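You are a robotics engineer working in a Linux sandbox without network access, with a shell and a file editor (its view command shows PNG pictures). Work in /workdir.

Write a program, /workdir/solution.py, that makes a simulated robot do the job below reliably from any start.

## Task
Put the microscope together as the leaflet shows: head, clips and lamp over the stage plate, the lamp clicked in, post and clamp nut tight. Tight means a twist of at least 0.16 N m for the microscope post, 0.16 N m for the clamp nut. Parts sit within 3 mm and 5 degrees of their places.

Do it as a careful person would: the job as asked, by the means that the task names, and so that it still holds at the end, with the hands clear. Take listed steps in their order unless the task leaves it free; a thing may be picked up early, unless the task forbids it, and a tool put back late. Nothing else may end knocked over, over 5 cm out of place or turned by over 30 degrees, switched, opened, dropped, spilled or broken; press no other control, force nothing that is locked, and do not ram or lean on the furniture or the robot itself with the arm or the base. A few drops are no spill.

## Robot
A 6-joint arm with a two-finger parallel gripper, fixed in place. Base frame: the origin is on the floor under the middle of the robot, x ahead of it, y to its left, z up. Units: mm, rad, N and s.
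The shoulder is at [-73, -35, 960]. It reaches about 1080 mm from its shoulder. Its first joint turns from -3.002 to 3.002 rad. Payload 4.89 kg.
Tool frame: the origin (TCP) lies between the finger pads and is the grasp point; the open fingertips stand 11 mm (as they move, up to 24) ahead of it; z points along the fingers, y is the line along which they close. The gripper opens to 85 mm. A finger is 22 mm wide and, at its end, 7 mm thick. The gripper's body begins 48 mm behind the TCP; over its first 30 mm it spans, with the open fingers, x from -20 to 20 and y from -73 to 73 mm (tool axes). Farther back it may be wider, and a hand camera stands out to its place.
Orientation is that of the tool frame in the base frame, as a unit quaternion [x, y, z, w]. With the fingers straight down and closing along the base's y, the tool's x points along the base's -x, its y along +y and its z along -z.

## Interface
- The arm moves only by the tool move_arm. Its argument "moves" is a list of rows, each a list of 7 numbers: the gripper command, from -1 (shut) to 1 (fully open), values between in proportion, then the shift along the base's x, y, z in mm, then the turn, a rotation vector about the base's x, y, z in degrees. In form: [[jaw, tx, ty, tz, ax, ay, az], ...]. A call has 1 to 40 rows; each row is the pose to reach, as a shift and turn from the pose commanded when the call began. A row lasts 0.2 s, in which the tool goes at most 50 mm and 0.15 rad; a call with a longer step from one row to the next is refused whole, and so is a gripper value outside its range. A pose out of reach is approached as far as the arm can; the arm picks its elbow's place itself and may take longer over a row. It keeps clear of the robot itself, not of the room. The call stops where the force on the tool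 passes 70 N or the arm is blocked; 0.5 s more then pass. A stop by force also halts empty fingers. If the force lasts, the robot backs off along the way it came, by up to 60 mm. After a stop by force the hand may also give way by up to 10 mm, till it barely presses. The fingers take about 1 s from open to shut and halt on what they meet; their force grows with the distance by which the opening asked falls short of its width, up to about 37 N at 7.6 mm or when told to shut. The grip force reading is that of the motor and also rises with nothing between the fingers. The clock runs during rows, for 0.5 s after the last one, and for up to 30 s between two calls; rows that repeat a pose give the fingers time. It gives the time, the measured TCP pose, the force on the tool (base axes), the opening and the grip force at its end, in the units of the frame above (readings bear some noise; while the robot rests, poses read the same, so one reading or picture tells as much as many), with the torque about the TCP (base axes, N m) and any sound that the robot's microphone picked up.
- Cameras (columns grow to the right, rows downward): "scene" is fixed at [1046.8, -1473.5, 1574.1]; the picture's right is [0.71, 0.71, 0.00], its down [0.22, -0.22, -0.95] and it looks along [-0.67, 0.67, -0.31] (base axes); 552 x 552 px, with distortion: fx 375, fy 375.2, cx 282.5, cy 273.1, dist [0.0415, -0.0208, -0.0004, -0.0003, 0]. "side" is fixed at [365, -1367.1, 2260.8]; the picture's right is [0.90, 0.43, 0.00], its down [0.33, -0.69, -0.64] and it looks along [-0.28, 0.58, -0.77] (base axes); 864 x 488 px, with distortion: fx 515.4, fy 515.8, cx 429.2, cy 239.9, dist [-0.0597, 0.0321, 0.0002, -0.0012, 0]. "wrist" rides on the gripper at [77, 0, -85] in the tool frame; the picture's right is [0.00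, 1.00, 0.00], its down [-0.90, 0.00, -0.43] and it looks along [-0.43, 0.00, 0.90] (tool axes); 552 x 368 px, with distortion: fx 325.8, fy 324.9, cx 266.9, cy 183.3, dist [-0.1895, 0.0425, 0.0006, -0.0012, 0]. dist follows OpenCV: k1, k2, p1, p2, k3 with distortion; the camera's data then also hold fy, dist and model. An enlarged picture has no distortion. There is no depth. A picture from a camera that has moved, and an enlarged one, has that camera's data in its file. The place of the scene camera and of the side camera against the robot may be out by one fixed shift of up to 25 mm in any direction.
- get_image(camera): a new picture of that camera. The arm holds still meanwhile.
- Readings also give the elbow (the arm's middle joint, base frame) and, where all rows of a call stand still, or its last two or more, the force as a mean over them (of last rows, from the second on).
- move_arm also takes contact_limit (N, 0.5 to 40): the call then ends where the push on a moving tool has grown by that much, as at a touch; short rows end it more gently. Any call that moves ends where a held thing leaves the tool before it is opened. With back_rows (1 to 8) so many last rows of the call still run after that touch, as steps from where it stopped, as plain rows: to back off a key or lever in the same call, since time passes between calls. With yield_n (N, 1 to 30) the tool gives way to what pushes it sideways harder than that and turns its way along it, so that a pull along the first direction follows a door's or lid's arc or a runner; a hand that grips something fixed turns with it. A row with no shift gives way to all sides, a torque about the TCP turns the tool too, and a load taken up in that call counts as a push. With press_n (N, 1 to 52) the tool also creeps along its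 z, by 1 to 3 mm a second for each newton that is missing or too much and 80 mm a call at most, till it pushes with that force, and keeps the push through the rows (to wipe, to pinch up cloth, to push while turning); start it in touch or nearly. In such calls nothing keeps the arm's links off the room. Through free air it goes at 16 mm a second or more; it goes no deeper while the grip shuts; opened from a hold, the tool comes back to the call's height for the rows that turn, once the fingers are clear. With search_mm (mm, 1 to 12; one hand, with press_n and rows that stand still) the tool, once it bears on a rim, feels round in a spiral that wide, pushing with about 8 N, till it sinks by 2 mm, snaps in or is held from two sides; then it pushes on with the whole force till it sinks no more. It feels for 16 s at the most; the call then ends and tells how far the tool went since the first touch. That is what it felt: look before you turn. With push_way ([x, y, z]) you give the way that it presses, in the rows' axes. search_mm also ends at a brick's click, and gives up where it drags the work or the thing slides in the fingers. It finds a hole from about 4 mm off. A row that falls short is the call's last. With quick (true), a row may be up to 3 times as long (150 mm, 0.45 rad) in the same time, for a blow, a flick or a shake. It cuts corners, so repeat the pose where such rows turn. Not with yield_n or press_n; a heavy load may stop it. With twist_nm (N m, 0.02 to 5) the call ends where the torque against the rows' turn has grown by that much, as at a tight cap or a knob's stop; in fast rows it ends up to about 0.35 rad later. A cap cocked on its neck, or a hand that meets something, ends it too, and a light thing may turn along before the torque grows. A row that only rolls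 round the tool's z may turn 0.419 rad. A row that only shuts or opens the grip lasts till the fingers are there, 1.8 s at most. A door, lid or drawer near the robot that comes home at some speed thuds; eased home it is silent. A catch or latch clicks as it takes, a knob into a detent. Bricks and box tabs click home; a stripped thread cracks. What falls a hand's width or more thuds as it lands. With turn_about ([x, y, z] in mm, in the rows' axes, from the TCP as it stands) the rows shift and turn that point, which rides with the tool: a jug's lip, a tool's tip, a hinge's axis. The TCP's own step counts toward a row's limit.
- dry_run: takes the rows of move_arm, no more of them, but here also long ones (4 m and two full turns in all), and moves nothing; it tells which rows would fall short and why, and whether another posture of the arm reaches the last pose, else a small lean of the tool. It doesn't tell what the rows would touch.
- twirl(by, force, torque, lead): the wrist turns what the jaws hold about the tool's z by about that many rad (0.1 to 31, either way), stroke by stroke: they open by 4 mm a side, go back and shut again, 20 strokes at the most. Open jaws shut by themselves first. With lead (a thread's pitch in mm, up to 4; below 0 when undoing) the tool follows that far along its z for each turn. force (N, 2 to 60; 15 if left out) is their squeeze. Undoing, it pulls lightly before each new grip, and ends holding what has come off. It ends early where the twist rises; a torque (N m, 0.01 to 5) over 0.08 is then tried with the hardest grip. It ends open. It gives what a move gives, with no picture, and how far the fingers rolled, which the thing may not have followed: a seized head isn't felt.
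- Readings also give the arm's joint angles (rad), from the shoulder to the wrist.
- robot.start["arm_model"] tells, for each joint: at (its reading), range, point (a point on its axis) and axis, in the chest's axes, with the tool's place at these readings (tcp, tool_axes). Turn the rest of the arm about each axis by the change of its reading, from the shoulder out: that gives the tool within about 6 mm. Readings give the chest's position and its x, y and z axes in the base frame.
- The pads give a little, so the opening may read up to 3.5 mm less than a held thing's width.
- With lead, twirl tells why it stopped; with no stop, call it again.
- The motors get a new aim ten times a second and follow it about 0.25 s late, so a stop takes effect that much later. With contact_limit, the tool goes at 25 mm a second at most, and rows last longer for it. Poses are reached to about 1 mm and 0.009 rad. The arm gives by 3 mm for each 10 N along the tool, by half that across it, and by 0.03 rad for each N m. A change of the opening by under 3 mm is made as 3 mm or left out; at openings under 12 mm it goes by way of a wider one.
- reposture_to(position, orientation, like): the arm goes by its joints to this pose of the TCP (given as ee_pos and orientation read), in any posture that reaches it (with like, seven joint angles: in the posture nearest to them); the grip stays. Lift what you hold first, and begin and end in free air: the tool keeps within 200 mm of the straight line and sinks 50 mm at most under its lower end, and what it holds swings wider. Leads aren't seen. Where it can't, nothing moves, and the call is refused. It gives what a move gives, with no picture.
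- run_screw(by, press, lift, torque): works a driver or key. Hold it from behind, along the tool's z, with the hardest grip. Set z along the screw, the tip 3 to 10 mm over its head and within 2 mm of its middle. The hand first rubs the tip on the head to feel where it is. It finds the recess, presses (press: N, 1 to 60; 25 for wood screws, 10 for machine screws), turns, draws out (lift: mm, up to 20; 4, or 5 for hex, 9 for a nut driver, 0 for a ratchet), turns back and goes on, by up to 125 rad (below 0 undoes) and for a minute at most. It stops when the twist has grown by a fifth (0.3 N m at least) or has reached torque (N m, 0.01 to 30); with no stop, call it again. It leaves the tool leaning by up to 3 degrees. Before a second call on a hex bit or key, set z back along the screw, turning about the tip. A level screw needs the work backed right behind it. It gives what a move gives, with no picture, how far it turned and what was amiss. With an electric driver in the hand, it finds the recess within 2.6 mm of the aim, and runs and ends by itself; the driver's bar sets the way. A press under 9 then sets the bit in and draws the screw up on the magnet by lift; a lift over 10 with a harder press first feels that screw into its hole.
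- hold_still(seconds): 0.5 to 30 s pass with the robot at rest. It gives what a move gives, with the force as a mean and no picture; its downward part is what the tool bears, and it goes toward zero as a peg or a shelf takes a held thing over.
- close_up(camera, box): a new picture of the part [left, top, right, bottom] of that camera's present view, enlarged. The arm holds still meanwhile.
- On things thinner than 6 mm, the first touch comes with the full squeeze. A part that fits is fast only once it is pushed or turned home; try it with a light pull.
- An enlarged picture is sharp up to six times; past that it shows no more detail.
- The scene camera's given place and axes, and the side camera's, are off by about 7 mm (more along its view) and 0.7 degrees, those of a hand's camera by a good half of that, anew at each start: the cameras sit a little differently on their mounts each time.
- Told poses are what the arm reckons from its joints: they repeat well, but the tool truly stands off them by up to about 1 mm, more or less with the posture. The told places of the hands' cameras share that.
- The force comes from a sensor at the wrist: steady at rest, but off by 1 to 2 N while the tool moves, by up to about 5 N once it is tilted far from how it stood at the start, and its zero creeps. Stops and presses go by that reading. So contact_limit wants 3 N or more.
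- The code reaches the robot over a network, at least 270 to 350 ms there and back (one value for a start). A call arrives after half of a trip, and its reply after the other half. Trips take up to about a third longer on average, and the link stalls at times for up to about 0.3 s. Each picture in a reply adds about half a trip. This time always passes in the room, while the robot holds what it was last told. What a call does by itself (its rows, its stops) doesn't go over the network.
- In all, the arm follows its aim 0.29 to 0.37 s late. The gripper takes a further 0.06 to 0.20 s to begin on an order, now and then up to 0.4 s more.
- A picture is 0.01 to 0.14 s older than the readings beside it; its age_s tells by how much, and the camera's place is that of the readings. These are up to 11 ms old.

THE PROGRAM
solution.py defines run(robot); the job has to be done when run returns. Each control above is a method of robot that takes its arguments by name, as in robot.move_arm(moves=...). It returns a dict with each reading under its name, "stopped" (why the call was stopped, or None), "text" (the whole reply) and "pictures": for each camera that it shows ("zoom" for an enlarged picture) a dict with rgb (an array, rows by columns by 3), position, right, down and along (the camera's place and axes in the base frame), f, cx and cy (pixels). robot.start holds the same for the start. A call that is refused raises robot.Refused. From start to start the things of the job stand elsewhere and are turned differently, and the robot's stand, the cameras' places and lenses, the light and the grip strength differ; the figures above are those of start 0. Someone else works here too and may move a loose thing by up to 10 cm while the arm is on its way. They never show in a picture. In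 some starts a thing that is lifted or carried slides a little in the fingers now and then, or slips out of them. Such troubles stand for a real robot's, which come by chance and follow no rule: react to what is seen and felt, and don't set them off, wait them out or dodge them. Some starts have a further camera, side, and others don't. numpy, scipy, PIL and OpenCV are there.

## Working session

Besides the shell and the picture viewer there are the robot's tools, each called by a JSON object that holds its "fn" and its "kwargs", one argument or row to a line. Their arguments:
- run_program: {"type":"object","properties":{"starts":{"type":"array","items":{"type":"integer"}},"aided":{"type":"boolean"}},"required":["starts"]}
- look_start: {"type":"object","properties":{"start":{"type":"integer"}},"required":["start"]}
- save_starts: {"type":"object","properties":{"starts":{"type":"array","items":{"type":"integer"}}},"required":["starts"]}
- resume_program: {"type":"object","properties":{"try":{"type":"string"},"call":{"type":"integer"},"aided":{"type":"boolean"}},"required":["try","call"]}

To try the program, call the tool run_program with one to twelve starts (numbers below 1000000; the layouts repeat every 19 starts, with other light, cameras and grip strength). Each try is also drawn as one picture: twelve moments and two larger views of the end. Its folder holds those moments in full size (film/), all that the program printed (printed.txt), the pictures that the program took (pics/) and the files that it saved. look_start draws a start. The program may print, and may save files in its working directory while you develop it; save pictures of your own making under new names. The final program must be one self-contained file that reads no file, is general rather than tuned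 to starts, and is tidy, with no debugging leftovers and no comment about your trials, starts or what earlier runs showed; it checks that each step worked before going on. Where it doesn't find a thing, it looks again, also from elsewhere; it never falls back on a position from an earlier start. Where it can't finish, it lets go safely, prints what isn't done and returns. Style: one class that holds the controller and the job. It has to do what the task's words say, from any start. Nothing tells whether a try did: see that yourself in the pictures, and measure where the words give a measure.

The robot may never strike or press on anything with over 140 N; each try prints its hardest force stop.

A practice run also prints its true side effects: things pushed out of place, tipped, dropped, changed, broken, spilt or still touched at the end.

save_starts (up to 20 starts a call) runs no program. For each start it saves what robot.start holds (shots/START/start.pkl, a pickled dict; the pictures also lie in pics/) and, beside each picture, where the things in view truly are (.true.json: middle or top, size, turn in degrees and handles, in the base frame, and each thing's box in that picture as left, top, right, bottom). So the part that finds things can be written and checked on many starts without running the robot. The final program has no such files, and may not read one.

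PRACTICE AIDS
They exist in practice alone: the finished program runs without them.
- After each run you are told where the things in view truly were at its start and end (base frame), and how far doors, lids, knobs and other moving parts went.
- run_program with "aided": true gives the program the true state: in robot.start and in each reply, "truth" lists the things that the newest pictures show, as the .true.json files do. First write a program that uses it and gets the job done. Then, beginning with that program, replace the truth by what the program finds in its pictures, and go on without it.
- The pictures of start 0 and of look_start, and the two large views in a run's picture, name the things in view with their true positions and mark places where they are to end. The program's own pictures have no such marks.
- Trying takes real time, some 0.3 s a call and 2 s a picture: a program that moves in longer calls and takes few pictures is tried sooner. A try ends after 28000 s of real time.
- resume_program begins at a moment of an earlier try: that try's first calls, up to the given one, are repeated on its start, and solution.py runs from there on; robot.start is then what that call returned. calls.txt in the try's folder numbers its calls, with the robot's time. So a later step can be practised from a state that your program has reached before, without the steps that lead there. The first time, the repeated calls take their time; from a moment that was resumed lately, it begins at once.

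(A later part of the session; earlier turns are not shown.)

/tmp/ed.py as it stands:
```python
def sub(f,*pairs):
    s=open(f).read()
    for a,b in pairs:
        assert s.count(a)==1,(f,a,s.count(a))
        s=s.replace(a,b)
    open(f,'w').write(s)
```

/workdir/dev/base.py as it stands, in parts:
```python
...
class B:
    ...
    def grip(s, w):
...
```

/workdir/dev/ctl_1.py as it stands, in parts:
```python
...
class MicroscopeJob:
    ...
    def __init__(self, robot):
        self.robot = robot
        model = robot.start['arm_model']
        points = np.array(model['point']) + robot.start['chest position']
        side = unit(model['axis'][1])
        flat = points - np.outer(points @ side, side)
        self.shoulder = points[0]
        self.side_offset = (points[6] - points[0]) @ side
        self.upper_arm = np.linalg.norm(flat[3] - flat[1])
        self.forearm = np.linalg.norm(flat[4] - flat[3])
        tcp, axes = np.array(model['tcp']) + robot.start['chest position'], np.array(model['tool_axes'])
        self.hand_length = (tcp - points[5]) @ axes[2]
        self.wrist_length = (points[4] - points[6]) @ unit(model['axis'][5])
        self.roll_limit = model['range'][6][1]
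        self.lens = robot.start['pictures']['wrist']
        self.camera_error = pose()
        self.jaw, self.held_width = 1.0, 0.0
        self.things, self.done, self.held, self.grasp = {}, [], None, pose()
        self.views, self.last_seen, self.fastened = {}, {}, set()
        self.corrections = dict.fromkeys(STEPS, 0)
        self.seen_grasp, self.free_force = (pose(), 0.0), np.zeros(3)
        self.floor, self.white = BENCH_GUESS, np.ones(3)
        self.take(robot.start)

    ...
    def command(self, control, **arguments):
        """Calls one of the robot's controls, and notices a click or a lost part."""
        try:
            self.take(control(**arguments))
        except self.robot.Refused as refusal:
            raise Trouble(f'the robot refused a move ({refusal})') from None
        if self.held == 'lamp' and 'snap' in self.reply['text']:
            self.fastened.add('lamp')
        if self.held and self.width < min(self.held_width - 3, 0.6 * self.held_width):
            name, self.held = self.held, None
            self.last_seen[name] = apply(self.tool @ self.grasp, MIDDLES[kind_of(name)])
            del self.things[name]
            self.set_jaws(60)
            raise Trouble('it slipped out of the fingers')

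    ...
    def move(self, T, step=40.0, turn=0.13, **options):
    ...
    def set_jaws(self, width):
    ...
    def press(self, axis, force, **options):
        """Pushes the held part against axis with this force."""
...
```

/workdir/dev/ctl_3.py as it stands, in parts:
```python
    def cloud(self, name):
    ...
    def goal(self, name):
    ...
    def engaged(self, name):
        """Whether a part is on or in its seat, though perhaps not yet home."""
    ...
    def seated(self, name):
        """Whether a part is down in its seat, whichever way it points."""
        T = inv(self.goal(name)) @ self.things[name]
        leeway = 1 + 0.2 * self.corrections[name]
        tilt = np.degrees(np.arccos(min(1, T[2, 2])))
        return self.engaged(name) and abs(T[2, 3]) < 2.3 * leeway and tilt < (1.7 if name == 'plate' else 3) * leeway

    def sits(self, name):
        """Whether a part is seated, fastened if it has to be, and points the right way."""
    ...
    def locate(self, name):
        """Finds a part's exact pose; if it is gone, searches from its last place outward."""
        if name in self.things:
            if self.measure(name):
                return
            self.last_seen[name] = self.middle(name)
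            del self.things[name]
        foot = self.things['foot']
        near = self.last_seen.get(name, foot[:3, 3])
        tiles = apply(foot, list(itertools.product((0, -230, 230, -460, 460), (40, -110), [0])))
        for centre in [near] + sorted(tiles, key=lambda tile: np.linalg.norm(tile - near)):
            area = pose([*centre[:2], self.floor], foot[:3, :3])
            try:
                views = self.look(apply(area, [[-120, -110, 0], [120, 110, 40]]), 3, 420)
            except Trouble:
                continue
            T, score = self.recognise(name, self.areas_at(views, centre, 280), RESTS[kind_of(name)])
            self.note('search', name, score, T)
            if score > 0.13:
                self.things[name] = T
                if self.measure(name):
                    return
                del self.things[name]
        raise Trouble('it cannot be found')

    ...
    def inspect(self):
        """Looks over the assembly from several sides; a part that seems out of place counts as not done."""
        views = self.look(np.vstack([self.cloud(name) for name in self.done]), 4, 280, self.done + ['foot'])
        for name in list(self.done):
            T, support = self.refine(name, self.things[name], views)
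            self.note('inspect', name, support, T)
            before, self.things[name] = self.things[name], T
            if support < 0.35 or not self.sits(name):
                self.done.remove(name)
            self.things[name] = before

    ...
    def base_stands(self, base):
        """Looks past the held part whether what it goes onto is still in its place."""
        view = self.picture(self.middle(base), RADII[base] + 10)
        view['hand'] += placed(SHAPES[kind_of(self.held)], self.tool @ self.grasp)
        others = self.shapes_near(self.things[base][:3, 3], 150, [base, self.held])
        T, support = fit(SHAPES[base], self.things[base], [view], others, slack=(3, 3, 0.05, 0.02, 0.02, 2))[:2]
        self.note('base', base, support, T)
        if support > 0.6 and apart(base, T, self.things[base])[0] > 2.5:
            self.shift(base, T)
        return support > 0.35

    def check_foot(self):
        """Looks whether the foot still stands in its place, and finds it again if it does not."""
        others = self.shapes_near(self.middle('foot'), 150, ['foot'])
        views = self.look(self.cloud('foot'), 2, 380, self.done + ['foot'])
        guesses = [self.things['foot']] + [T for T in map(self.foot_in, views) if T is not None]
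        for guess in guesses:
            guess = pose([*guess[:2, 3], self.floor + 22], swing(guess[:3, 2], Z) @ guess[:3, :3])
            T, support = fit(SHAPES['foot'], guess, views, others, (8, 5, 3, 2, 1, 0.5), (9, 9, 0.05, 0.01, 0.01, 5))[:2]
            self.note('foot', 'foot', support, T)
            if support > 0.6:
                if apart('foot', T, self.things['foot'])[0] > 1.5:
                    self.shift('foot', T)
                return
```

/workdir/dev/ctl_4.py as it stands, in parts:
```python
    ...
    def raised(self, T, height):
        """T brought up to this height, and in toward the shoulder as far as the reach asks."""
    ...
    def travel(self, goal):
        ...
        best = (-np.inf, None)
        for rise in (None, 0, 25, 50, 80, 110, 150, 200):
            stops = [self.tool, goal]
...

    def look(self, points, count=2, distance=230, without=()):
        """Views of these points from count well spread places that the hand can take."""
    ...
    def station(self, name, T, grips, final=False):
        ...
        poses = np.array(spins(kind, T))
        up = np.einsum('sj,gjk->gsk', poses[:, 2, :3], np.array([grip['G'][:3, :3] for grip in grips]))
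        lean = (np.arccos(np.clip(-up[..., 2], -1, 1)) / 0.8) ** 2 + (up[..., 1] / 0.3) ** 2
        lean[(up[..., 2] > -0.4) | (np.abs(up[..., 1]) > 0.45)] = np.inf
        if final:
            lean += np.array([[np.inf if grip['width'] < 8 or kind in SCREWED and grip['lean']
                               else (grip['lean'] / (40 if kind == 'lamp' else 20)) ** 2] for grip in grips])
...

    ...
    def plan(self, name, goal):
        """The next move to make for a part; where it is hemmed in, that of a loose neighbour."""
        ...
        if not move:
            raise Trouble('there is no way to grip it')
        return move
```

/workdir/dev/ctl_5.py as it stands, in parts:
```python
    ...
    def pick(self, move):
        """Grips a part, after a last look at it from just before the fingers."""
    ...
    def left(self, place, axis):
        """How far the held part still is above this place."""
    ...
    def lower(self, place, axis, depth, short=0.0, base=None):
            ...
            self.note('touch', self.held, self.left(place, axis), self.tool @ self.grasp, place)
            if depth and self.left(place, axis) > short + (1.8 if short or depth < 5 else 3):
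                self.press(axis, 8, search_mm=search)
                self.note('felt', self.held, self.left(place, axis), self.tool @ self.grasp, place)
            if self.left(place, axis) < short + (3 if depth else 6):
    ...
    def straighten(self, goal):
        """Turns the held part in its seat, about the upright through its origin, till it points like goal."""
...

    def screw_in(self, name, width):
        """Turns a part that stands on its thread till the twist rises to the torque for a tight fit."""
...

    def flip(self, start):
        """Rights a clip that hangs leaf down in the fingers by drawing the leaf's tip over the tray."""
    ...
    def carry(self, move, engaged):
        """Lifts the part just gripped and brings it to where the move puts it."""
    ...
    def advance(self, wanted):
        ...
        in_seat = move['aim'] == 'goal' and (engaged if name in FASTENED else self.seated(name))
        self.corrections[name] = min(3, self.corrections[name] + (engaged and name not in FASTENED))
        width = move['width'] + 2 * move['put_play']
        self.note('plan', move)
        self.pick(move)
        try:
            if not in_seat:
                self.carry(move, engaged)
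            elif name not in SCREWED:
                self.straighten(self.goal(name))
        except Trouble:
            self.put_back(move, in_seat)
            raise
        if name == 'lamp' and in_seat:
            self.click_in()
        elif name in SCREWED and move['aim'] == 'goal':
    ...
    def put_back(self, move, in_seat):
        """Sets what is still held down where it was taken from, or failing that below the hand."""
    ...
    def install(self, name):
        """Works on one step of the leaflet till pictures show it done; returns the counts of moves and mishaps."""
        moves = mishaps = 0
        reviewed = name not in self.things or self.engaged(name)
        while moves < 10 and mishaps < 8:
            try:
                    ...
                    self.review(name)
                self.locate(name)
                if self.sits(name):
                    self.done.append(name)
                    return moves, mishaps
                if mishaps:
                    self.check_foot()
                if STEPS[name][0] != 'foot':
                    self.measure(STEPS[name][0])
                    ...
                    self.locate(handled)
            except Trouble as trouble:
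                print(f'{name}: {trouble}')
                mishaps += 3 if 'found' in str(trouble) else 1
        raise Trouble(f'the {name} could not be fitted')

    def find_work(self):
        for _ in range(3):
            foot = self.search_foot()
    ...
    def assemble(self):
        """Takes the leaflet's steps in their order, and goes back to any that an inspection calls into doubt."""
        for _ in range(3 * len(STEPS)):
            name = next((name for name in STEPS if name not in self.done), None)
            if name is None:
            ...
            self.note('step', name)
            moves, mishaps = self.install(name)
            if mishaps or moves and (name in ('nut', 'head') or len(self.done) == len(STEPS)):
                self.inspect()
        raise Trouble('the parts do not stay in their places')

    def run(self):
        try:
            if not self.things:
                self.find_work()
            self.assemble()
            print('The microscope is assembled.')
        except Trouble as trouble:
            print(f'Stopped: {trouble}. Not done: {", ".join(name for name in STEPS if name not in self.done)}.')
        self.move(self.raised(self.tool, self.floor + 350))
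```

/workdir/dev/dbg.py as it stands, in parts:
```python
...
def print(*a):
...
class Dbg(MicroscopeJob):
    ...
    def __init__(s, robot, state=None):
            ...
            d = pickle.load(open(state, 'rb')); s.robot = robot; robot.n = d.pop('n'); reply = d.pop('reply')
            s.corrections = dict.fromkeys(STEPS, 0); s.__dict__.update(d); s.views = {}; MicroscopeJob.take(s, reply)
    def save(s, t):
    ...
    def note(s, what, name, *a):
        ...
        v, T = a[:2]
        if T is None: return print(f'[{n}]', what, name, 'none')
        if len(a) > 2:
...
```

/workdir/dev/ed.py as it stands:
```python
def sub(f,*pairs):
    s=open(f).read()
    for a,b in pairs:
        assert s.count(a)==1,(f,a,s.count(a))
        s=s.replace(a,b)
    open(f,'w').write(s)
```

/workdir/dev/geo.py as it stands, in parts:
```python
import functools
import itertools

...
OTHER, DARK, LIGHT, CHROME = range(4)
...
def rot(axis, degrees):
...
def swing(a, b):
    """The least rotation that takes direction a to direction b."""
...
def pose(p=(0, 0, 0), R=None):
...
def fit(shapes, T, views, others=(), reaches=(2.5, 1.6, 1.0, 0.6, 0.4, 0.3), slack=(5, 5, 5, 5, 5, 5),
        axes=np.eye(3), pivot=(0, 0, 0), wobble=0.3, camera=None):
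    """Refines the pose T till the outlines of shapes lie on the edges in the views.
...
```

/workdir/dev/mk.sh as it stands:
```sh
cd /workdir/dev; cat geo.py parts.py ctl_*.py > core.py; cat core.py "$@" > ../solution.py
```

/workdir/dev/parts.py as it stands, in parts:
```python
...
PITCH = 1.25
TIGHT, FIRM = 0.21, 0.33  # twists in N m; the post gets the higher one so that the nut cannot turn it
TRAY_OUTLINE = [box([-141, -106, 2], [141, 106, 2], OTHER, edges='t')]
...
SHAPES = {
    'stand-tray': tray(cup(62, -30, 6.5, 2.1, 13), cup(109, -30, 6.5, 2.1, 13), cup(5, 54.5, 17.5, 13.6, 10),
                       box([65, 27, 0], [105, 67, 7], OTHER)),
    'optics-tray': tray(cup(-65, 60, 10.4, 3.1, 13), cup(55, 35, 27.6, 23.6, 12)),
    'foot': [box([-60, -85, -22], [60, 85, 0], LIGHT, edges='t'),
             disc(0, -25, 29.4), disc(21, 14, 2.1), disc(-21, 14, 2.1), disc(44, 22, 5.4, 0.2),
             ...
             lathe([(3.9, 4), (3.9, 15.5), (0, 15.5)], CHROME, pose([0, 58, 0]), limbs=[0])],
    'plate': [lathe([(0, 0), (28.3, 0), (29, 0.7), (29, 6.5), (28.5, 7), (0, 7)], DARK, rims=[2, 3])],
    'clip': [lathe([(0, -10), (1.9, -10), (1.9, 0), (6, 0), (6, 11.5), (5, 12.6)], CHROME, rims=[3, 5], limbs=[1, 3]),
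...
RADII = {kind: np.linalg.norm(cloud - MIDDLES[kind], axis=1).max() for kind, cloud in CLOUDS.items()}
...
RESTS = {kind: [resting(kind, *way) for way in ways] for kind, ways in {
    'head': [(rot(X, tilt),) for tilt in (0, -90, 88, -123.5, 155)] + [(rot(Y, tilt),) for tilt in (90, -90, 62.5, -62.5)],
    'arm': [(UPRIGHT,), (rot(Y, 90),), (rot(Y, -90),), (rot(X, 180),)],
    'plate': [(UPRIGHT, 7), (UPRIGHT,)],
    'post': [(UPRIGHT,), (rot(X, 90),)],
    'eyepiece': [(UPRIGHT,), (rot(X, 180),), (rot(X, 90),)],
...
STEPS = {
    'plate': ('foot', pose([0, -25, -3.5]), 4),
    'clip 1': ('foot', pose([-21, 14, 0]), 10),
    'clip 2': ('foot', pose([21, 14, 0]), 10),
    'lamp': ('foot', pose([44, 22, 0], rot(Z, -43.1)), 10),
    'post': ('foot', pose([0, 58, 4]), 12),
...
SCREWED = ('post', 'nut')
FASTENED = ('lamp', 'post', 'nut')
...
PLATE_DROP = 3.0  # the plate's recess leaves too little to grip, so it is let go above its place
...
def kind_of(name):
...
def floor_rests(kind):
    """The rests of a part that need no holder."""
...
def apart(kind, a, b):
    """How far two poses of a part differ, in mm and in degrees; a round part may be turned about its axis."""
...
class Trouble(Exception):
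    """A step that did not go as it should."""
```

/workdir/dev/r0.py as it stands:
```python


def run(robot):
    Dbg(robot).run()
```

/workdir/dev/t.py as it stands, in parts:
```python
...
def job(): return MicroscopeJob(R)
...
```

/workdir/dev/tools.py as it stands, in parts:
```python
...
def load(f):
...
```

```bash
cd /workdir/dev; mkdir -p bak5; cp geo.py parts.py ctl_*.py bak5/; cat > /tmp/e.py <<'EOF'
import sys; sys.path.insert(0,'/workdir/dev')
from ed import sub
sub('parts.py',
("TIGHT, FIRM = 0.21, 0.33  # twists in N m; the post gets the higher one so that the nut cannot turn it",
 "SNUG, ENOUGH, TIGHT = 0.05, 0.18, 0.25  # twists in N m: where fast turning ends, the least accepted, the aim"),
("(29, 0.7), (29, 6.5), (28.5, 7), (0, 7)], DARK, rims=[2, 3])]", "(29, 0.7), (29, 7), (28.7, 7.3), (0, 7.3)], DARK, rims=[2, 4])]"))
sub('ctl_1.py',
("        if self.held and self.width < min(self.held_width - 3, 0.6 * self.held_width):",
 "        if self.held and ('left the tool' in self.reply['text']\n                          or self.width < min(self.held_width - 3, 0.6 * self.held_width)):"),
("            self.set_jaws(60)\n", "            self.set_jaws(max(60, self.held_width + 10))\n"),
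("        self.corrections = dict.fromkeys(STEPS, 0)\n",
 "        self.corrections = dict.fromkeys(STEPS, 0)\n        self.failed_grips, self.jolted = [], False\n"))
sub('ctl_3.py',
("""        return self.engaged(name) and abs(T[2, 3]) < 2.3 * leeway and tilt < (1.7 if name == 'plate' else 3) * leeway
""", """        height, slope = (1.7, 2.5) if name == 'plate' else (2.3, 9)
        return self.engaged(name) and abs(T[2, 3]) < height * leeway and tilt < slope * leeway
"""),
("""        views = self.look(np.vstack([self.cloud(name) for name in self.done]), 4, 280, self.done + ['foot'])
""", """        assembly = self.done + ['foot']
        views = self.look(np.vstack([self.cloud(name) for name in assembly]), 4, 280, assembly)
        self.check_foot(views)
"""),
("""        T, support = fit(SHAPES[base], self.things[base], [view], others, slack=(3, 3, 0.05, 0.02, 0.02, 2))[:2]
""", """        T, support = max((fit(SHAPES[base], self.things[base], [view], others, (*wide, 2.5, 1.6, 1, 0.6, 0.4, 0.3),
                              (3, 3, 0.05, 0.02, 0.02, 2))[:2] for wide in ((), (7, 5, 4))), key=lambda found: found[1])
"""),
("""    def check_foot(self):
""", """    def check_foot(self, views=None):
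"""),
("""        views = self.look(self.cloud('foot'), 2, 380, self.done + ['foot'])
""", """        views = views or self.look(self.cloud('foot'), 2, 380, self.done + ['foot'])
        self.jolted = False
"""),
("""                if apart('foot', T, self.things['foot'])[0] > 1.5:
""", """                if np.any(np.greater(apart('foot', T, self.things['foot']), (1.0, 0.6))):
"""))
sub('ctl_4.py',
("(None, 0, 25, 50, 80, 110, 150, 200)", "(None, 0, 25, 50, 80, 110, 150, 200, 260, 330)"),
("""        up = np.einsum('sj,gjk->gsk', poses[:, 2, :3], np.array([grip['G'][:3, :3] for grip in grips]))
""", """        tools = np.einsum('sij,gjk->gsik', poses[:, :3, :3], np.array([grip['G'][:3, :3] for grip in grips]))
        up = tools[..., 2, :]
"""),
("""        if final:
            lean +=""", """        for tool in self.failed_grips:
            if np.linalg.norm(tool[:3, 3] - T[:3, 3]) < 2 * RADII[kind] + 20:
                lean += 1.5 * (np.einsum('gsik,ik->gs', tools, tool[:3, :3]) > 2.8)
        if final:
            lean +="""))
sub('ctl_5.py',
("""                self.press(axis, 8, search_mm=search)
""", """                self.jolted = True
                self.press(axis, 8, search_mm=search)
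"""),
("short + (1.8 if short or depth < 5 else 3)", "short + (1.8 if short else 3)"),
)
s=open('ctl_5.py').read()
a=s.index("    def screw_in("); b=s.index("    def flip(")
s=s[:a]+'''    def tighten(self, width):
        """Turns what is between the jaws on in small steps, with the hardest grip; returns the highest twist felt."""
        zero, twist = self.reply['wrist_torque'][2], 0.0
        self.set_jaws(0)
        for _ in range(14):
            self.move(self.tool @ pose(R=rot(Z, 3)), turn=0.03)
            twist = max(twist, self.reply['wrist_torque'][2] - zero)
            self.note('twist', self.held, self.reply['wrist_torque'][2] - zero, None)
            if twist > TIGHT:
                break
        self.set_jaws(width)
        return twist

    def screw_in(self, name, width):
        """Spins a part that stands on its thread down with a light grip, and then tightens it."""
        T = self.things[name] = self.tool @ self.grasp
        self.held = None
        centred = pose([*T[:2, 3], self.tool[2, 3]], swing(self.tool[:3, 2], -Z) @ self.tool[:3, :3])
        if np.linalg.norm((centred - self.tool)[:3, 3]) > 2 or self.tool[2, 2] > -np.cos(np.radians(2)):
            self.set_jaws(width)
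            self.move(centred, step=3)
        squeeze, snug = 10, SNUG
        for _ in range(9):
            self.command(self.robot.twirl, by=31, force=squeeze, torque=snug, lead=PITCH)
            self.jaw = self.width / 42.5 - 1
            self.note('twirl', name, self.left(self.goal(name), Z), self.tool, centred)
            if 'torque asked' in self.reply['text']:
                self.move(pose(self.tool[:3, 3], centred[:3, :3]))
                if self.tighten(width) > ENOUGH:
                    self.fastened.add(name)
                    break
                squeeze, snug = squeeze + 4, snug + 0.025
        self.things[name] = pose([*T[:2, 3], self.goal(name)[2, 3]], self.goal(name)[:3, :3])

'''+s[b:]
open('ctl_5.py','w').write(s)
sub('ctl_5.py',
("""        self.pick(move)
        try:
            if not in_seat:
                self.carry(move, engaged)
            elif name not in SCREWED:
                self.straighten(self.goal(name))
        except Trouble:
            self.put_back(move, in_seat)
            raise
""", """        try:
            self.pick(move)
            if not in_seat:
                self.carry(move, engaged)
            elif name not in SCREWED:
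                self.straighten(self.goal(name))
        except Trouble:
            self.failed_grips.append(move['take'] @ move['G'])
            self.put_back(move, in_seat)
            raise
"""),
("""        self.corrections[name] = min(3, self.corrections[name] + (engaged and name not in FASTENED))
""", ""),
("""                self.locate(name)
                if self.sits(name):
                    self.done.append(name)
                    return moves, mishaps
                if mishaps:
                    self.check_foot()
""", """                if self.jolted:
                    self.check_foot()
                self.locate(name)
                if self.sits(name):
                    self.done.append(name)
                    return moves, mishaps
                if self.engaged(name) and (name in self.fastened or name not in FASTENED):
                    self.corrections[name] = min(3, self.corrections[name] + 1)
"""),
("""                mishaps += 3 if 'found' in str(trouble) else 1
""", """                self.jolted = True
                mishaps += 3 if 'found' in str(trouble) else 1
"""),
("""        moves = mishaps = 0
""", """        moves = mishaps = 0
        self.failed_grips = []
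"""))
EOF
python /tmp/e.py; sed -i 's/s.corrections = dict.fromkeys(STEPS, 0); s.__dict__/s.corrections = dict.fromkeys(STEPS, 0); s.failed_grips, s.jolted = [], False; s.__dict__/' dbg.py; sed -i "s/if T is None: return print(f'\[{n}\]', what, name, 'none')/if T is None: return print(f'[{n}]', what, name, v)/" dbg.py; sh mk.sh dbg.py r0.py; python -c "import core"
```

```text
(no output)
```

```bash
cd /workdir/dev; cat > /tmp/e.py <<'EOF'
import sys; sys.path.insert(0,'/workdir/dev')
from ed import sub
sub('parts.py',
('''    """A step that did not go as it should."""
''','''    """A step that did not go as it should; the greater its weight, the less often it is tried again."""

    def __init__(self, what, weight=1):
        super().__init__(what)
        self.weight = weight
'''))
sub('ctl_3.py',("Trouble('it cannot be found')","Trouble('it cannot be found', weight=3)"),
("""        for name in list(self.done):
            T, support = self.refine""","""        for name in [name for name in self.done if name not in self.doubtful]:
            T, support = self.refine"""))
sub('ctl_4.py',("Trouble('there is no way to grip it')","Trouble('there is no way to grip it', weight=2)"))
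sub('ctl_1.py',("self.failed_grips, self.jolted = [], False","self.failed_grips, self.doubtful, self.jolted = [], [], False"))
sub('ctl_5.py',("mishaps += 3 if 'found' in str(trouble) else 1","mishaps += trouble.weight"),
("""        for _ in range(3 * len(STEPS)):
""","""        fitted = set()
        for _ in range(4 * len(STEPS)):
"""),
("""            moves, mishaps = self.install(name)
            if mishaps""","""            try:
                moves, mishaps = self.install(name)
            except Trouble:
                if not (name in fitted and name in self.things and self.engaged(name)):
                    raise
                self.doubtful.append(name)
                self.done.append(name)
                continue
            fitted.add(name)
            if mishaps"""),
("""            print('The microscope is assembled.')
        except Trouble as trouble:
            print(f'Stopped: {trouble}. Not done: {", ".join(name for name in STEPS if name not in self.done)}.')
        self.move(self.raised(self.tool, self.floor + 350))
""","""        except Trouble as trouble:
            print(f'Stopped: {trouble}.')
        with contextlib.suppress(Trouble):
            self.move(self.raised(self.tool, self.floor + 350))
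        undone = [name for name in STEPS if name not in self.done or name in self.doubtful]
        print(f'Not done: {", ".join(undone)}.' if undone else 'The microscope is assembled.')
"""))
sub('geo.py',("import functools\n","import contextlib\nimport functools\n"))
sub('dbg.py',("s.failed_grips, s.jolted = [], False","s.failed_grips, s.doubtful, s.jolted = [], [], False"))
EOF
python /tmp/e.py; sh mk.sh dbg.py r0.py; python -c "import core"
cat > a28.py <<'EOF'
from t import *
import sys
j=job()
run=sys.argv[1]
S={}
for f in sorted(glob.glob(f'/workdir/runs/{run}/s*.pkl')):
    d=pickle.load(open(f,'rb')); n=next(n for n in STEPS if n not in d['done']); S.setdefault(n,d)
for n in sys.argv[2:]:
    d=S[n]; k=kind_of(n)
    for ri,rest in enumerate(floor_rests(k)):
      res=[]
      for where,yaw in itertools.product(([0,-150,-22],[115,20,-22]),(0,70,160,250)):
        j.things=dict(d['things']); j.done=list(d['done']); j.floor=d['floor']
        j.things[n]=j.things['foot']@pose(where,rot(Z,yaw))@rest
        t0=time.time(); txt=''
        for step in range(4):
            try: m=j.plan(n,pose(PLATE_DROP*Z*(n=='plate'))@j.goal(n))
            except Trouble as e: txt+='FAIL'; break
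            except AttributeError: txt+='NEIGH'; break
            txt+=f"{m['aim'][:2]}{m['cost']:.0f}"
            if m['aim']=='goal': break
            j.things[n]=m['put'] if m['aim']!='flip' else pose([*m['put'][:2,3],j.floor+4])@RESTS['clip'][1]
        res.append(txt)
      print(n,ri,'up',rest[2,:3].round(1),res,flush=True)
EOF
(timeout 560 python a28.py 021_start39 plate 'clip 2' lamp post ring > /tmp/o1 2>&1 &  timeout 560 python a28.py 021_start39 arm nut 'eyepiece 2' head > /tmp/o2 2>&1; wait; cat /tmp/o1 /tmp/o2)
```

```text
plate 0 up [0. 0. 1.] ['FAIL', 'FAIL', 'FAIL', 'FAIL', 'FAIL', 'FAIL', 'FAIL', 'FAIL']
clip 2 0 up [0.  0.3 1. ] ['go3', 'go3', 'go4', 'go4', 'go3', 'go3', 'go4', 'go4']
clip 2 1 up [ 0.   0.2 -1. ] ['fl6go3', 'fl6go3', 'fl7go3', 'fl7go3', 'FAIL', 'fl7go3', 'FAIL', 'fl9go3']
clip 2 2 up [-1.  0.  0.] ['FAIL', 'FAIL', 'FAIL', 'FAIL', 'FAIL', 'FAIL', 'FAIL', 'FAIL']
clip 2 3 up [1. 0. 0.] ['FAIL', 'FAIL', 'FAIL', 'FAIL', 'FAIL', 'FAIL', 'FAIL', 'FAIL']
lamp 0 up [-1.   0.1  0. ] ['ho6go1', 'ho6go1', 'ho6go1', 'ho5go1', 'FAIL', 'ho8go1', 'FAIL', 'FAIL']
lamp 1 up [1.  0.1 0. ] ['go6', 'fl1go6', 'fl1go6', 'fl2go6', 'fl3go6', 'fl1go6', 'fl5go6', 'FAIL']
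post 0 up [0. 0. 1.] ['go1', 'go1', 'go1', 'go1', 'go1', 'go1', 'go1', 'go1']
post 1 up [0. 1. 0.] ['fl4go1', 'fl4go1', 'fl3go1', 'fl3go1', 'fl3go1', 'fl7go1', 'fl3go1', 'FAIL']
ring 0 up [0. 0. 1.] ['go5', 'go5', 'go5', 'go5', 'go5', 'go5', 'go5', 'go5']
arm 0 up [0. 0. 1.] ['go2', 'go2', 'go2', 'go2', 'go2', 'go6', 'go2', 'go2']
arm 1 up [-1.  0.  0.] ['fl4fl5go2', 'fl4fl5go2', 'fl5go2', 'fl5go2', 'fl4fl5go2', 'fl4fl5go2', 'fl4fl5go2', 'NEIGH']
arm 2 up [1. 0. 0.] ['fl4fl5go2', 'fl5go2', 'fl5go2', 'fl6go2', 'fl5fl5go2', 'FAIL', 'fl7go2', 'fl6go2']
arm 3 up [ 0.  0. -1.] ['FAIL', 'FAIL', 'FAIL', 'FAIL', 'FAIL', 'FAIL', 'FAIL', 'FAIL']
nut 0 up [0. 0. 1.] ['go2', 'go2', 'go2', 'go2', 'go3', 'go3', 'go3', 'go3']
nut 1 up [ 0.  0. -1.] ['fl5FAIL', 'fl5FAIL', 'fl5FAIL', 'fl5FAIL', 'fl5FAIL', 'fl5FAIL', 'fl5FAIL', 'fl5FAIL']
nut 2 up [0. 1. 0.] ['fl5go2', 'fl5go2', 'FAIL', 'fl5go2', 'fl5go2', 'NEIGH', 'FAIL', 'FAIL']
eyepiece 2 0 up [0. 0. 1.] ['go1', 'go1', 'go1', 'go1', 'go1', 'go1', 'go1', 'go1']
eyepiece 2 1 up [ 0.  0. -1.] ['fl4fl3go1', 'fl4fl3go1', 'fl4fl3go1', 'fl4fl3go1', 'fl4fl3go1', 'fl4fl3go1', 'fl4fl3go1', 'fl4fl3go1']
eyepiece 2 2 up [0. 1. 0.] ['fl3go1', 'go7', 'fl1go6', 'fl4go1', 'fl3go1', 'go7', 'fl4go1', 'fl3go6']
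head 0 up [0. 0. 1.] ['go1', 'go2', 'go2', 'go1', 'go2', 'go2', 'go2', 'go1']
head 1 up [ 0. -1.  0.] ['FAIL', 'FAIL', 'FAIL', 'FAIL', 'FAIL', 'FAIL', 'FAIL', 'FAIL']
head 2 up [0. 1. 0.] ['FAIL', 'FAIL', 'FAIL', 'FAIL', 'FAIL', 'FAIL', 'FAIL', 'FAIL']
head 3 up [ 0.  -0.8 -0.6] ['fl1FAIL', 'fl1FAIL', 'fl1FAIL', 'fl1FAIL', 'fl1FAIL', 'fl1FAIL', 'fl1FAIL', 'fl1FAIL']
```

{"fn": "run_program", "kwargs": {
  "starts": [57,58,61,66,72,73]
}}

```text
start 57: the program ran to its end; ended at 2141 s after 815 calls; force stops 0; side effects: none; picture: runs/026_start57/film.png
truly, at the start (base frame, mm): round stage plate middle [187.0, 823.0, 754.0], turned -47.0 degrees; stage clip middle [103.0, 776.0, 758.0], turned -47.0 degrees; stage clip middle [134.0, 742.0, 758.0], turned -47.0 degrees; stop ring middle [89.0, 841.0, 750.0], turned -47.0 degrees; focus arm middle [46.0, 917.0, 764.0], turned -47.0 degrees; microscope head middle [438.0, 439.0, 797.0], turned -87.0 degrees; eyepiece middle [350.0, 553.0, 766.0], turned -46.0 degrees; eyepiece middle [395.0, 506.0, 766.0], turned -46.0 degrees; spot lamp middle [421.0, 542.0, 752.0], turned -84.0 degrees; microscope post middle [140.0, 888.0, 811.0], turned -47.0 degrees; clamp nut middle [47.0, 802.0, 753.0], turned -47.0 degrees; blue parts tray middle [448.0, 530.0, 748.0], turned -46.0 degrees; microscope foot middle [286.0, 696.0, 759.0], turned -45.0 degrees
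truly, at the end (base frame, mm): round stage plate middle [269.0, 679.0, 762.0], turned -48.0 degrees; stage clip middle [298.0, 678.0, 763.0], turned -46.0 degrees; stage clip middle [268.0, 707.0, 763.0], turned -45.0 degrees; stop ring middle [328.0, 737.0, 842.0], turned -75.0 degrees; focus arm middle [292.0, 707.0, 868.0], turned -50.0 degrees; microscope head middle [264.0, 684.0, 889.0], turned -50.0 degrees; eyepiece middle [236.0, 696.0, 937.0], turned -39.0 degrees; eyepiece middle [271.0, 653.0, 937.0], turned 30.0 degrees; spot lamp middle [323.0, 680.0, 788.0], turned -44.0 degrees; microscope post middle [328.0, 737.0, 833.0], turned -51.0 degrees; clamp nut middle [328.0, 737.0, 897.0], turned 180.0 degrees; microscope foot middle [287.0, 696.0, 759.0], turned -45.0 degrees; blue parts tray middle [448.0, 530.0, 748.0], turned -46.0 degrees; microscope leaflet middle [502.0, 890.0, 873.0], turned -49.0 degrees
arm: there is no way to grip it
arm: there is no way to grip it
arm: there is no way to grip it
arm: there is no way to grip it
Not done: arm.

start 58: the program ran to its end; ended at 2550 s after 972 calls; force stops 0; side effects: none; picture: runs/026_start58/film.png
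truly, at the start (base frame, mm): round stage plate middle [163.0, 791.0, 754.0], turned -49.0 degrees; stage clip middle [53.0, 727.0, 749.0], turned -11.0 degrees; stage clip middle [106.0, 713.0, 758.0], turned -49.0 degrees; stop ring middle [65.0, 813.0, 750.0], turned -49.0 degrees; focus arm middle [25.0, 890.0, 764.0], turned -49.0 degrees; microscope head middle [479.0, 458.0, 797.0], turned -53.0 degrees; eyepiece middle [324.0, 515.0, 766.0], turned -53.0 degrees; eyepiece middle [393.0, 401.0, 766.0], turned -138.0 degrees; spot lamp middle [446.0, 542.0, 752.0], turned -92.0 degrees; microscope post middle [118.0, 858.0, 811.0], turned -49.0 degrees; clamp nut middle [22.0, 776.0, 753.0], turned -49.0 degrees
truly, at the end (base frame, mm): round stage plate middle [234.0, 644.0, 762.0], turned -71.0 degrees; stage clip middle [264.0, 642.0, 763.0], turned -44.0 degrees; stage clip middle [234.0, 673.0, 763.0], turned -46.0 degrees; stop ring middle [294.0, 702.0, 842.0], turned -74.0 degrees; focus arm middle [260.0, 669.0, 868.0], turned -45.0 degrees; microscope head middle [479.0, 458.0, 797.0], turned -53.0 degrees; eyepiece middle [324.0, 515.0, 766.0], turned -53.0 degrees; eyepiece middle [393.0, 401.0, 766.0], turned -138.0 degrees; spot lamp middle [289.0, 645.0, 788.0], turned -46.0 degrees; microscope post middle [294.0, 702.0, 833.0], turned -78.0 degrees; clamp nut middle [294.0, 702.0, 897.0], turned -168.0 degrees; microscope foot middle [253.0, 661.0, 759.0], turned -45.0 degrees; microscope leaflet middle [485.0, 807.0, 873.0], turned -45.0 degrees; blue parts tray middle [73.0, 827.0, 748.0], turned -49.0 degrees; blue parts tray middle [419.0, 481.0, 748.0], turned -53.0 degrees
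plate: the fingers did not close on it as they should
Stopped: the parts do not stay in their places.
Not done: nut, head, eyepiece 1, eyepiece 2.

start 61: the program ran to its end; ended at 1526 s after 510 calls; force stops 0; side effects: none; picture: runs/026_start61/film.png
truly, at the start (base frame, mm): round stage plate middle [264.0, 801.0, 754.0], turned -34.0 degrees; stage clip middle [192.0, 737.0, 758.0], turned -34.0 degrees; stage clip middle [230.0, 711.0, 758.0], turned -34.0 degrees; stop ring middle [178.0, 793.0, 750.0], turned 131.0 degrees; focus arm middle [105.0, 861.0, 764.0], turned -34.0 degrees; microscope head middle [518.0, 338.0, 797.0], turned 20.0 degrees; eyepiece middle [380.0, 435.0, 766.0], turned -50.0 degrees; eyepiece middle [519.0, 454.0, 766.0], turned -49.0 degrees; spot lamp middle [449.0, 460.0, 752.0], turned -12.0 degrees; microscope post middle [203.0, 855.0, 811.0], turned -34.0 degrees; clamp nut middle [132.0, 750.0, 753.0], turned -34.0 degrees; blue parts tray middle [168.0, 812.0, 748.0], turned -34.0 degrees
truly, at the end (base frame, mm): round stage plate middle [340.0, 607.0, 762.0], turned -109.0 degrees; stage clip middle [339.0, 637.0, 763.0], turned -46.0 degrees; stage clip middle [369.0, 607.0, 763.0], turned -45.0 degrees; stop ring middle [398.0, 666.0, 842.0], turned 117.0 degrees; focus arm middle [362.0, 636.0, 868.0], turned -50.0 degrees; microscope head middle [334.0, 613.0, 889.0], turned -50.0 degrees; eyepiece middle [306.0, 625.0, 937.0], turned -41.0 degrees; eyepiece middle [342.0, 582.0, 937.0], turned -49.0 degrees; spot lamp middle [393.0, 610.0, 788.0], turned -45.0 degrees; microscope post middle [398.0, 667.0, 833.0], turned -43.0 degrees; clamp nut middle [398.0, 667.0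, 897.0], turned -179.0 degrees; microscope foot middle [357.0, 626.0, 759.0], turned -45.0 degrees; microscope leaflet middle [559.0, 796.0, 873.0], turned -49.0 degrees; blue parts tray middle [477.0, 406.0, 748.0], turned -50.0 degrees
arm: there is no way to grip it
arm: there is no way to grip it
arm: there is no way to grip it
arm: there is no way to grip it
plate: there is no way to grip it
Not done: arm.

start 66: the program ran to its end; ended at 1547 s after 552 calls; force stops 0; side effects: none; picture: runs/026_start66/film.png
truly, at the start (base frame, mm): round stage plate middle [230.0, 859.0, 754.0], turned -45.0 degrees; stage clip middle [147.0, 809.0, 758.0], turned -45.0 degrees; stage clip middle [180.0, 776.0, 758.0], turned -45.0 degrees; stop ring middle [142.0, 882.0, 750.0], turned -45.0 degrees; focus arm middle [85.0, 947.0, 764.0], turned -45.0 degrees; microscope head middle [556.0, 550.0, 797.0], turned -52.0 degrees; eyepiece middle [400.0, 605.0, 766.0], turned -52.0 degrees; eyepiece middle [483.0, 649.0, 766.0], turned 87.0 degrees; spot lamp middle [483.0, 523.0, 752.0], turned 89.0 degrees; microscope post middle [180.0, 923.0, 811.0], turned -45.0 degrees; clamp nut middle [91.0, 833.0, 753.0], turned -45.0 degrees; blue parts tray middle [496.0, 572.0, 748.0], turned -52.0 degrees
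truly, at the end (base frame, mm): round stage plate middle [304.0, 714.0, 762.0], turned -59.0 degrees; stage clip middle [333.0, 713.0, 763.0], turned -45.0 degrees; stage clip middle [303.0, 743.0, 763.0], turned -45.0 degrees; stop ring middle [363.0, 773.0, 842.0], turned -83.0 degrees; focus arm middle [327.0, 743.0, 868.0], turned -51.0 degrees; microscope head middle [299.0, 721.0, 889.0], turned -51.0 degrees; eyepiece middle [305.0, 690.0, 937.0], turned -52.0 degrees; eyepiece middle [270.0, 733.0, 937.0], turned 82.0 degrees; spot lamp middle [358.0, 716.0, 788.0], turned -44.0 degrees; microscope post middle [363.0, 773.0, 833.0], turned -67.0 degrees; clamp nut middle [363.0, 773.0, 897.0], turned 29.0 degrees; microscope foot middle [322.0, 732.0, 759.0], turned -45.0 degrees; blue parts tray middle [496.0, 572.0, 748.0], turned -52.0 degrees; microscope leaflet middle [479.0, 957.0, 873.0], turned -49.0 degrees
arm: there is no way to grip it
arm: there is no way to grip it
arm: there is no way to grip it
arm: there is no way to grip it
eyepiece 1: it has been moved
Not done: arm.

start 72: the program ran to its end; ended at 2391 s after 833 calls; force stops 0; side effects: none; picture: runs/026_start72/film.png
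truly, at the start (base frame, mm): round stage plate middle [159.0, 718.0, 754.0], turned -45.0 degrees; stage clip middle [96.0, 640.0, 752.0], turned -49.0 degrees; stage clip middle [109.0, 635.0, 758.0], turned -45.0 degrees; stop ring middle [67.0, 747.0, 750.0], turned 75.0 degrees; focus arm middle [14.0, 806.0, 764.0], turned -45.0 degrees; microscope head middle [486.0, 395.0, 797.0], turned -50.0 degrees; eyepiece middle [328.0, 446.0, 766.0], turned -50.0 degrees; eyepiece middle [417.0, 333.0, 766.0], turned 82.0 degrees; spot lamp middle [355.0, 386.0, 752.0], turned -175.0 degrees; microscope post middle [110.0, 781.0, 811.0], turned -45.0 degrees; clamp nut middle [20.0, 692.0, 753.0], turned -45.0 degrees; blue parts tray middle [67.0, 746.0, 748.0], turned -45.0 degrees
truly, at the end (base frame, mm): round stage plate middle [234.0, 573.0, 762.0], turned -70.0 degrees; stage clip middle [232.0, 602.0, 763.0], turned -46.0 degrees; stop ring middle [292.0, 631.0, 842.0], turned 28.0 degrees; focus arm middle [253.0, 606.0, 868.0], turned -56.0 degrees; microscope head middle [486.0, 395.0, 797.0], turned -50.0 degrees; eyepiece middle [328.0, 446.0, 766.0], turned -50.0 degrees; eyepiece middle [417.0, 333.0, 766.0], turned 82.0 degrees; spot lamp middle [287.0, 575.0, 788.0], turned -46.0 degrees; microscope post middle [292.0, 632.0, 833.0], turned -58.0 degrees; clamp nut middle [292.0, 632.0, 897.0], turned 165.0 degrees; blue parts tray middle [425.0, 416.0, 748.0], turned -50.0 degrees
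plate: the fingers did not close on it as they should
arm: it cannot be found
arm: it cannot be found
arm: it cannot be found
Stopped: the arm could not be fitted.
Not done: arm, head, eyepiece 1, eyepiece 2.

start 73: the program ran to its end; ended at 1594 s after 553 calls; force stops 0; side effects: none; picture: runs/026_start73/film.png
truly, at the start (base frame, mm): round stage plate middle [620.0, 495.0, 754.0], turned -90.0 degrees; stage clip middle [534.0, 518.0, 758.0], turned -73.0 degrees; stage clip middle [526.0, 472.0, 758.0], turned -90.0 degrees; stop ring middle [560.0, 575.0, 750.0], turned -90.0 degrees; focus arm middle [579.0, 660.0, 764.0], turned -90.0 degrees; microscope head middle [599.0, 42.0, 797.0], turned -100.0 degrees; eyepiece middle [535.0, 195.0, 766.0], turned -100.0 degrees; eyepiece middle [505.0, 41.0, 766.0], turned -12.0 degrees; spot lamp middle [647.0, 107.0, 753.0], turned -106.0 degrees; microscope post middle [630.0, 575.0, 811.0], turned -90.0 degrees; clamp nut middle [503.0, 575.0, 753.0], turned -90.0 degrees; blue parts tray middle [575.0, 102.0, 748.0], turned -100.0 degrees
truly, at the end (base frame, mm): round stage plate middle [570.0, 340.0, 762.0], turned -107.0 degrees; stage clip middle [590.0, 361.0, 763.0], turned -91.0 degrees; stop ring middle [653.0, 340.0, 842.0], turned -129.0 degrees; focus arm middle [606.0, 345.0, 868.0], turned -96.0 degrees; microscope head middle [570.0, 348.0, 889.0], turned -95.0 degrees; eyepiece middle [559.0, 377.0, 937.0], turned -106.0 degrees; eyepiece middle [553.0, 321.0, 937.0], turned -4.0 degrees; microscope post middle [653.0, 340.0, 833.0], turned -107.0 degrees; clamp nut middle [653.0, 340.0, 897.0], turned 144.0 degrees; microscope foot middle [595.0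, 341.0, 759.0], turned -90.0 degrees; microscope leaflet middle [874.0, 289.0, 873.0], turned -108.0 degrees; blue parts tray middle [575.0, 580.0, 748.0], turned -90.0 degrees; blue parts tray middle [575.0, 102.0, 748.0], turned -100.0 degrees
truly, parts that move: brown mailer front wall turns from 90 (shut) to 0 (open) degrees: 0 at the start, 0 to 0 on the way, 0 at the end; brown mailer right front ear turns from 90 (shut) to 0 (open) degrees: -0 at the start, -0 to -0 on the way, -0 at the end; brown mailer right inner wall turns from 90 (shut) to 0 (open) degrees: 0 at the start, 0 to 0 on the way, 0 at the end
plate: the fingers did not close on it as they should
plate: the fingers did not close on it as they should
plate: the fingers did not close on it as they should
arm: there is no way to grip it
arm: there is no way to grip it
arm: there is no way to grip it
arm: there is no way to grip it
Not done: arm.
```

```bash
cd /workdir/dev; for s in 61 66 73; do echo "#### $s"; grep -h "twist\|twirl\|measure arm.*GOAL\|inspect arm\|turned arm\|^==\|^arm" /workdir/runs/026_start$s/log.txt | cut -c1-110 | sed -n '/post/,$p' | grep -v "^   \[" | awk '/twist None/ {printf "%.2f ", $4; next} {print}' | head -32; done
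```

```text
#### 61
== [146] t=342 post
[164] twirl post 2.43 [0.2 0.2 1.8] [  0.7   0.6 149.9] F=[ 0.2 -0.1  0. ]
[165] twirl post 1.45 [-0.1  0.1  2.8] [ -0.1   1.  -20.5] F=[ 0.   0.1 -0.3]
0.16 0.18 0.20 0.22 0.24 0.27 == [180] t=530 ring
== [209] t=604 arm
[233] measure arm 0.75 GOAL [ 0.3  1.  -0.2] [ 0.8 -0.1 -0.3]
== [233] t=663 nut
[249] twirl nut 7.31 [-0.6 -0.1  0. ] [-0.2  0.1 12.2] F=[-0.4  0.3  0. ]
0.01 -0.02 0.01 0.01 0.01 0.00 0.01 0.03 0.03 0.02 0.03 0.02 0.03 0.03 [267] twirl nut 4.81 [ 0.5 -0.1  2.5] [  0.4  -0.8 151.7] F=[0.4 0.6 0.8]
[268] twirl nut 3.01 [-0.2  0.3  4.3] [  0.3  -0.2 151.6] F=[0.1 0.1 0.3]
[269] twirl nut 3.02 [-0.3  0.2  4.3] [ 0.5  0.4 38.4] F=[0.5 0.3 0.4]
0.07 0.10 0.12 0.15 0.17 0.22 0.24 0.23 0.23 0.26 [296] inspect arm 0.32 GOAL [-0.1  1.4  0.8] [ 1.1 -0.1 -1.3]
== [296] t=965 arm
[300] measure arm 0.76 GOAL [ 0.   0.7 -0. ] [ 0.1 -0.1 -9.3]
[307] turned arm 0.00 [-0.   1.  -0.1] [ 0.   0.3 -0.4] F=[0.3 0.4 0.3]
[314] measure arm 0.74 GOAL [-0.   0.8  0.3] [ 0.2  0.1 -0.4]
== [314] t=1005 nut
[325] twirl nut -0.62 [-0.2  0.1  0. ] [ 0.4 -0.1 -0.3] F=[-0.4  0.   0.6]
0.27 [343] inspect arm 0.36 GOAL [0.2 1.3 0.5] [ 1.   0.3 -0.8]
== [343] t=1078 head
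[353] measure arm 0.75 GOAL [-0.2  0.8 -0.4] [ 0.   0.1 -5.1]
[379] inspect arm 0.71 GOAL [ 0.1  0.9 -1.5] [-0.3  0.3 -5.3]
== [379] t=1165 clip 2
== [383] t=1178 arm
[387] measure arm 0.70 GOAL [ 0.   0.7 -1.5] [-0.5  0.  -5.2]
arm: there is no way to grip it
[395] measure arm 0.69 GOAL [-0.3 -0.4 -1. ] [-0.7 -0.2 -5.1]
arm: there is no way to grip it
[403] measure arm 0.72 GOAL [-0.6  0.1 -1.2] [-0.3  0.2 -5.3]
arm: there is no way to grip it
[411] measure arm 0.71 GOAL [-0.5 -0.3 -1.1] [-0.8 -0.1 -5.1]
arm: there is no way to grip it
#### 66
== [146] t=332 post
[181] twirl post 3.04 [-0.5 -0.9  2.6] [  0.1   0.4 150.2] F=[-0.4  0.2 -0.6]
[182] twirl post 2.25 [-0.  -1.2  3.4] [ -0.1   0.5 -22.3] F=[-0.2  0.2 -0.2]
0.12 0.15 0.17 0.23 0.21 0.25 0.28 == [198] t=538 ring
== [227] t=606 arm
[251] measure arm 0.74 GOAL [0.2 0.4 0.2] [ 1.2 -0.1 -0.5]
== [251] t=659 nut
[267] twirl nut 6.48 [0.7 0.2 1.6] [  0.8  -0.8 150.6] F=[-0.1  0.1 -0.8]
[268] twirl nut 4.47 [0.4 0.4 3.6] [ 0.3  0.2 43.7] F=[-0.4 -0.1 -1.3]
[269] twirl nut 3.07 [0.3 0.4 5. ] [ -0.    0.3 -50.5] F=[-0.5  0.3 -1.3]
0.04 0.06 0.06 0.13 0.14 0.08 0.12 0.16 0.17 0.24 0.24 0.23 0.23 0.32 [300] inspect arm 0.36 GOAL [-0.4  1.4  1. ] [ 2.2  1.9 -1.6]
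== [300] t=941 plate
== [304] t=953 arm
[308] measure arm 0.71 GOAL [0.1 0.5 0.1] [ 0.2  0.1 -6.3]
[315] turned arm 0.00 [ 0.3  0.4 -0.1] [ 0.1  0.1 -0.7] F=[-3.1 -1.8 -0.6]
[322] measure arm 0.70 GOAL [-0.1  0.5  1.1] [ 0.5  0.3 -0.6]
== [322] t=994 nut
[333] twirl nut -0.05 [-0.1  0.3  0. ] [0.6 0.6 0.1] F=[-0.4  0.3 -1.1]
0.03 0.19 0.23 0.25 0.23 0.29 [356] inspect arm 0.36 GOAL [0.1 1.1 1.9] [ 2.2  0.3 -1.4]
== [356] t=1072 plate
== [360] t=1085 head
[370] measure arm 0.74 GOAL [-0.2  0.2  0. ] [ 0.2  0.2 -6. ]
[396] inspect arm 0.72 GOAL [-0.   0.5 -0.7] [ 0.4  0.3 -5.8]
== [396] t=1163 ring
== [400] t=1175 arm
[404] measure arm 0.71 GOAL [-0.1  0.6 -0.3] [ 0.3  0.5 -6.4]
arm: there is no way to grip it
[412] measure arm 0.71 GOAL [0.  0.3 0.3] [ 0.2  0.5 -6.3]
arm: there is no way to grip it
[420] measure arm 0.72 GOAL [ 0.1  0.5 -0.4] [ 0.2  0.4 -6.4]
arm: there is no way to grip it
[428] measure arm 0.67 GOAL [-0.2  0.6  0.1] [ 0.4  0.6 -6.4]
#### 73
== [243] t=608 post
[261] twirl post 1.66 [ 0.2 -0.8  3.1] [ -1.4   0.  149.9] F=[ 0.8 -0.6 -0.8]
[262] twirl post 0.26 [-0.  -0.5  4.5] [ -0.1  -0.8 -21. ] F=[-0.2 -0.2 -1. ]
0.17 0.13 0.10 0.12 0.18 0.26 == [277] t=781 ring
== [301] t=834 arm
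[325] measure arm 0.75 GOAL [-0.1  0.2  0. ] [ 1.1  0.  -0.3]
== [325] t=891 nut
[341] twirl nut 5.29 [0.4 0.2 1.7] [ -0.1  -0.  139.8] F=[ 0.3  0.  -1.2]
[342] twirl nut 4.39 [ 0.6 -0.   2.6] [ -0.2  -0.  149.1] F=[ 0.8 -0.5 -1. ]
[343] twirl nut 4.50 [ 0.3 -0.7  2.5] [-0.7 -0.4 39. ] F=[ 0.4 -0.3 -1. ]
0.09 0.10 0.13 0.07 0.14 0.15 0.17 0.23 0.22 0.24 0.27 [371] inspect arm 0.36 GOAL [-0.6  0.8  0.2] [ 1.   1.6 -1.3]
== [371] t=1145 arm
[375] measure arm 0.72 GOAL [ 0.3  0.2 -0.5] [-0.2 -0.  -6. ]
[382] turned arm 0.00 [ 0.1  0.5 -0.4] [-0.1  0.1 -0.6] F=[ 0.  -0.3 -0.9]
[389] measure arm 0.74 GOAL [0.2 0.4 0.2] [ 0.3  0.2 -0.5]
== [389] t=1184 nut
[400] twirl nut -0.54 [-0.2 -0.  -0.1] [0.2 0.9 0.1] F=[ 0.5 -0.4 -0.9]
0.22 0.24 0.21 0.25 0.28 [422] inspect arm 0.36 GOAL [-0.4  0.8 -0.2] [ 0.9  1.9 -1.2]
== [422] t=1263 head
[432] measure arm 0.72 GOAL [ 0.3  0.5 -0.6] [-0.1 -0.1 -5.8]
[458] inspect arm 0.67 GOAL [ 0.   0.6 -0.4] [ 0.5  0.7 -5.9]
== [458] t=1352 arm
[462] measure arm 0.66 GOAL [-0.1  0.6 -0.3] [ 0.1  0.5 -5.9]
arm: there is no way to grip it
[470] measure arm 0.68 GOAL [ 0.1  0.7 -0.6] [ 0.2  0.6 -6. ]
arm: there is no way to grip it
[478] measure arm 0.63 GOAL [ 0.5 -0.6 -1.2] [-1.7 -0.5 -5.8]
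arm: there is no way to grip it
[486] measure arm 0.68 GOAL [-0.1  0.3 -0.5] [ 0.2  0.5 -6.1]
arm: there is no way to grip it
== [486] t=1433 eyepiece 1
== [518] t=1512 eyepiece 2
```

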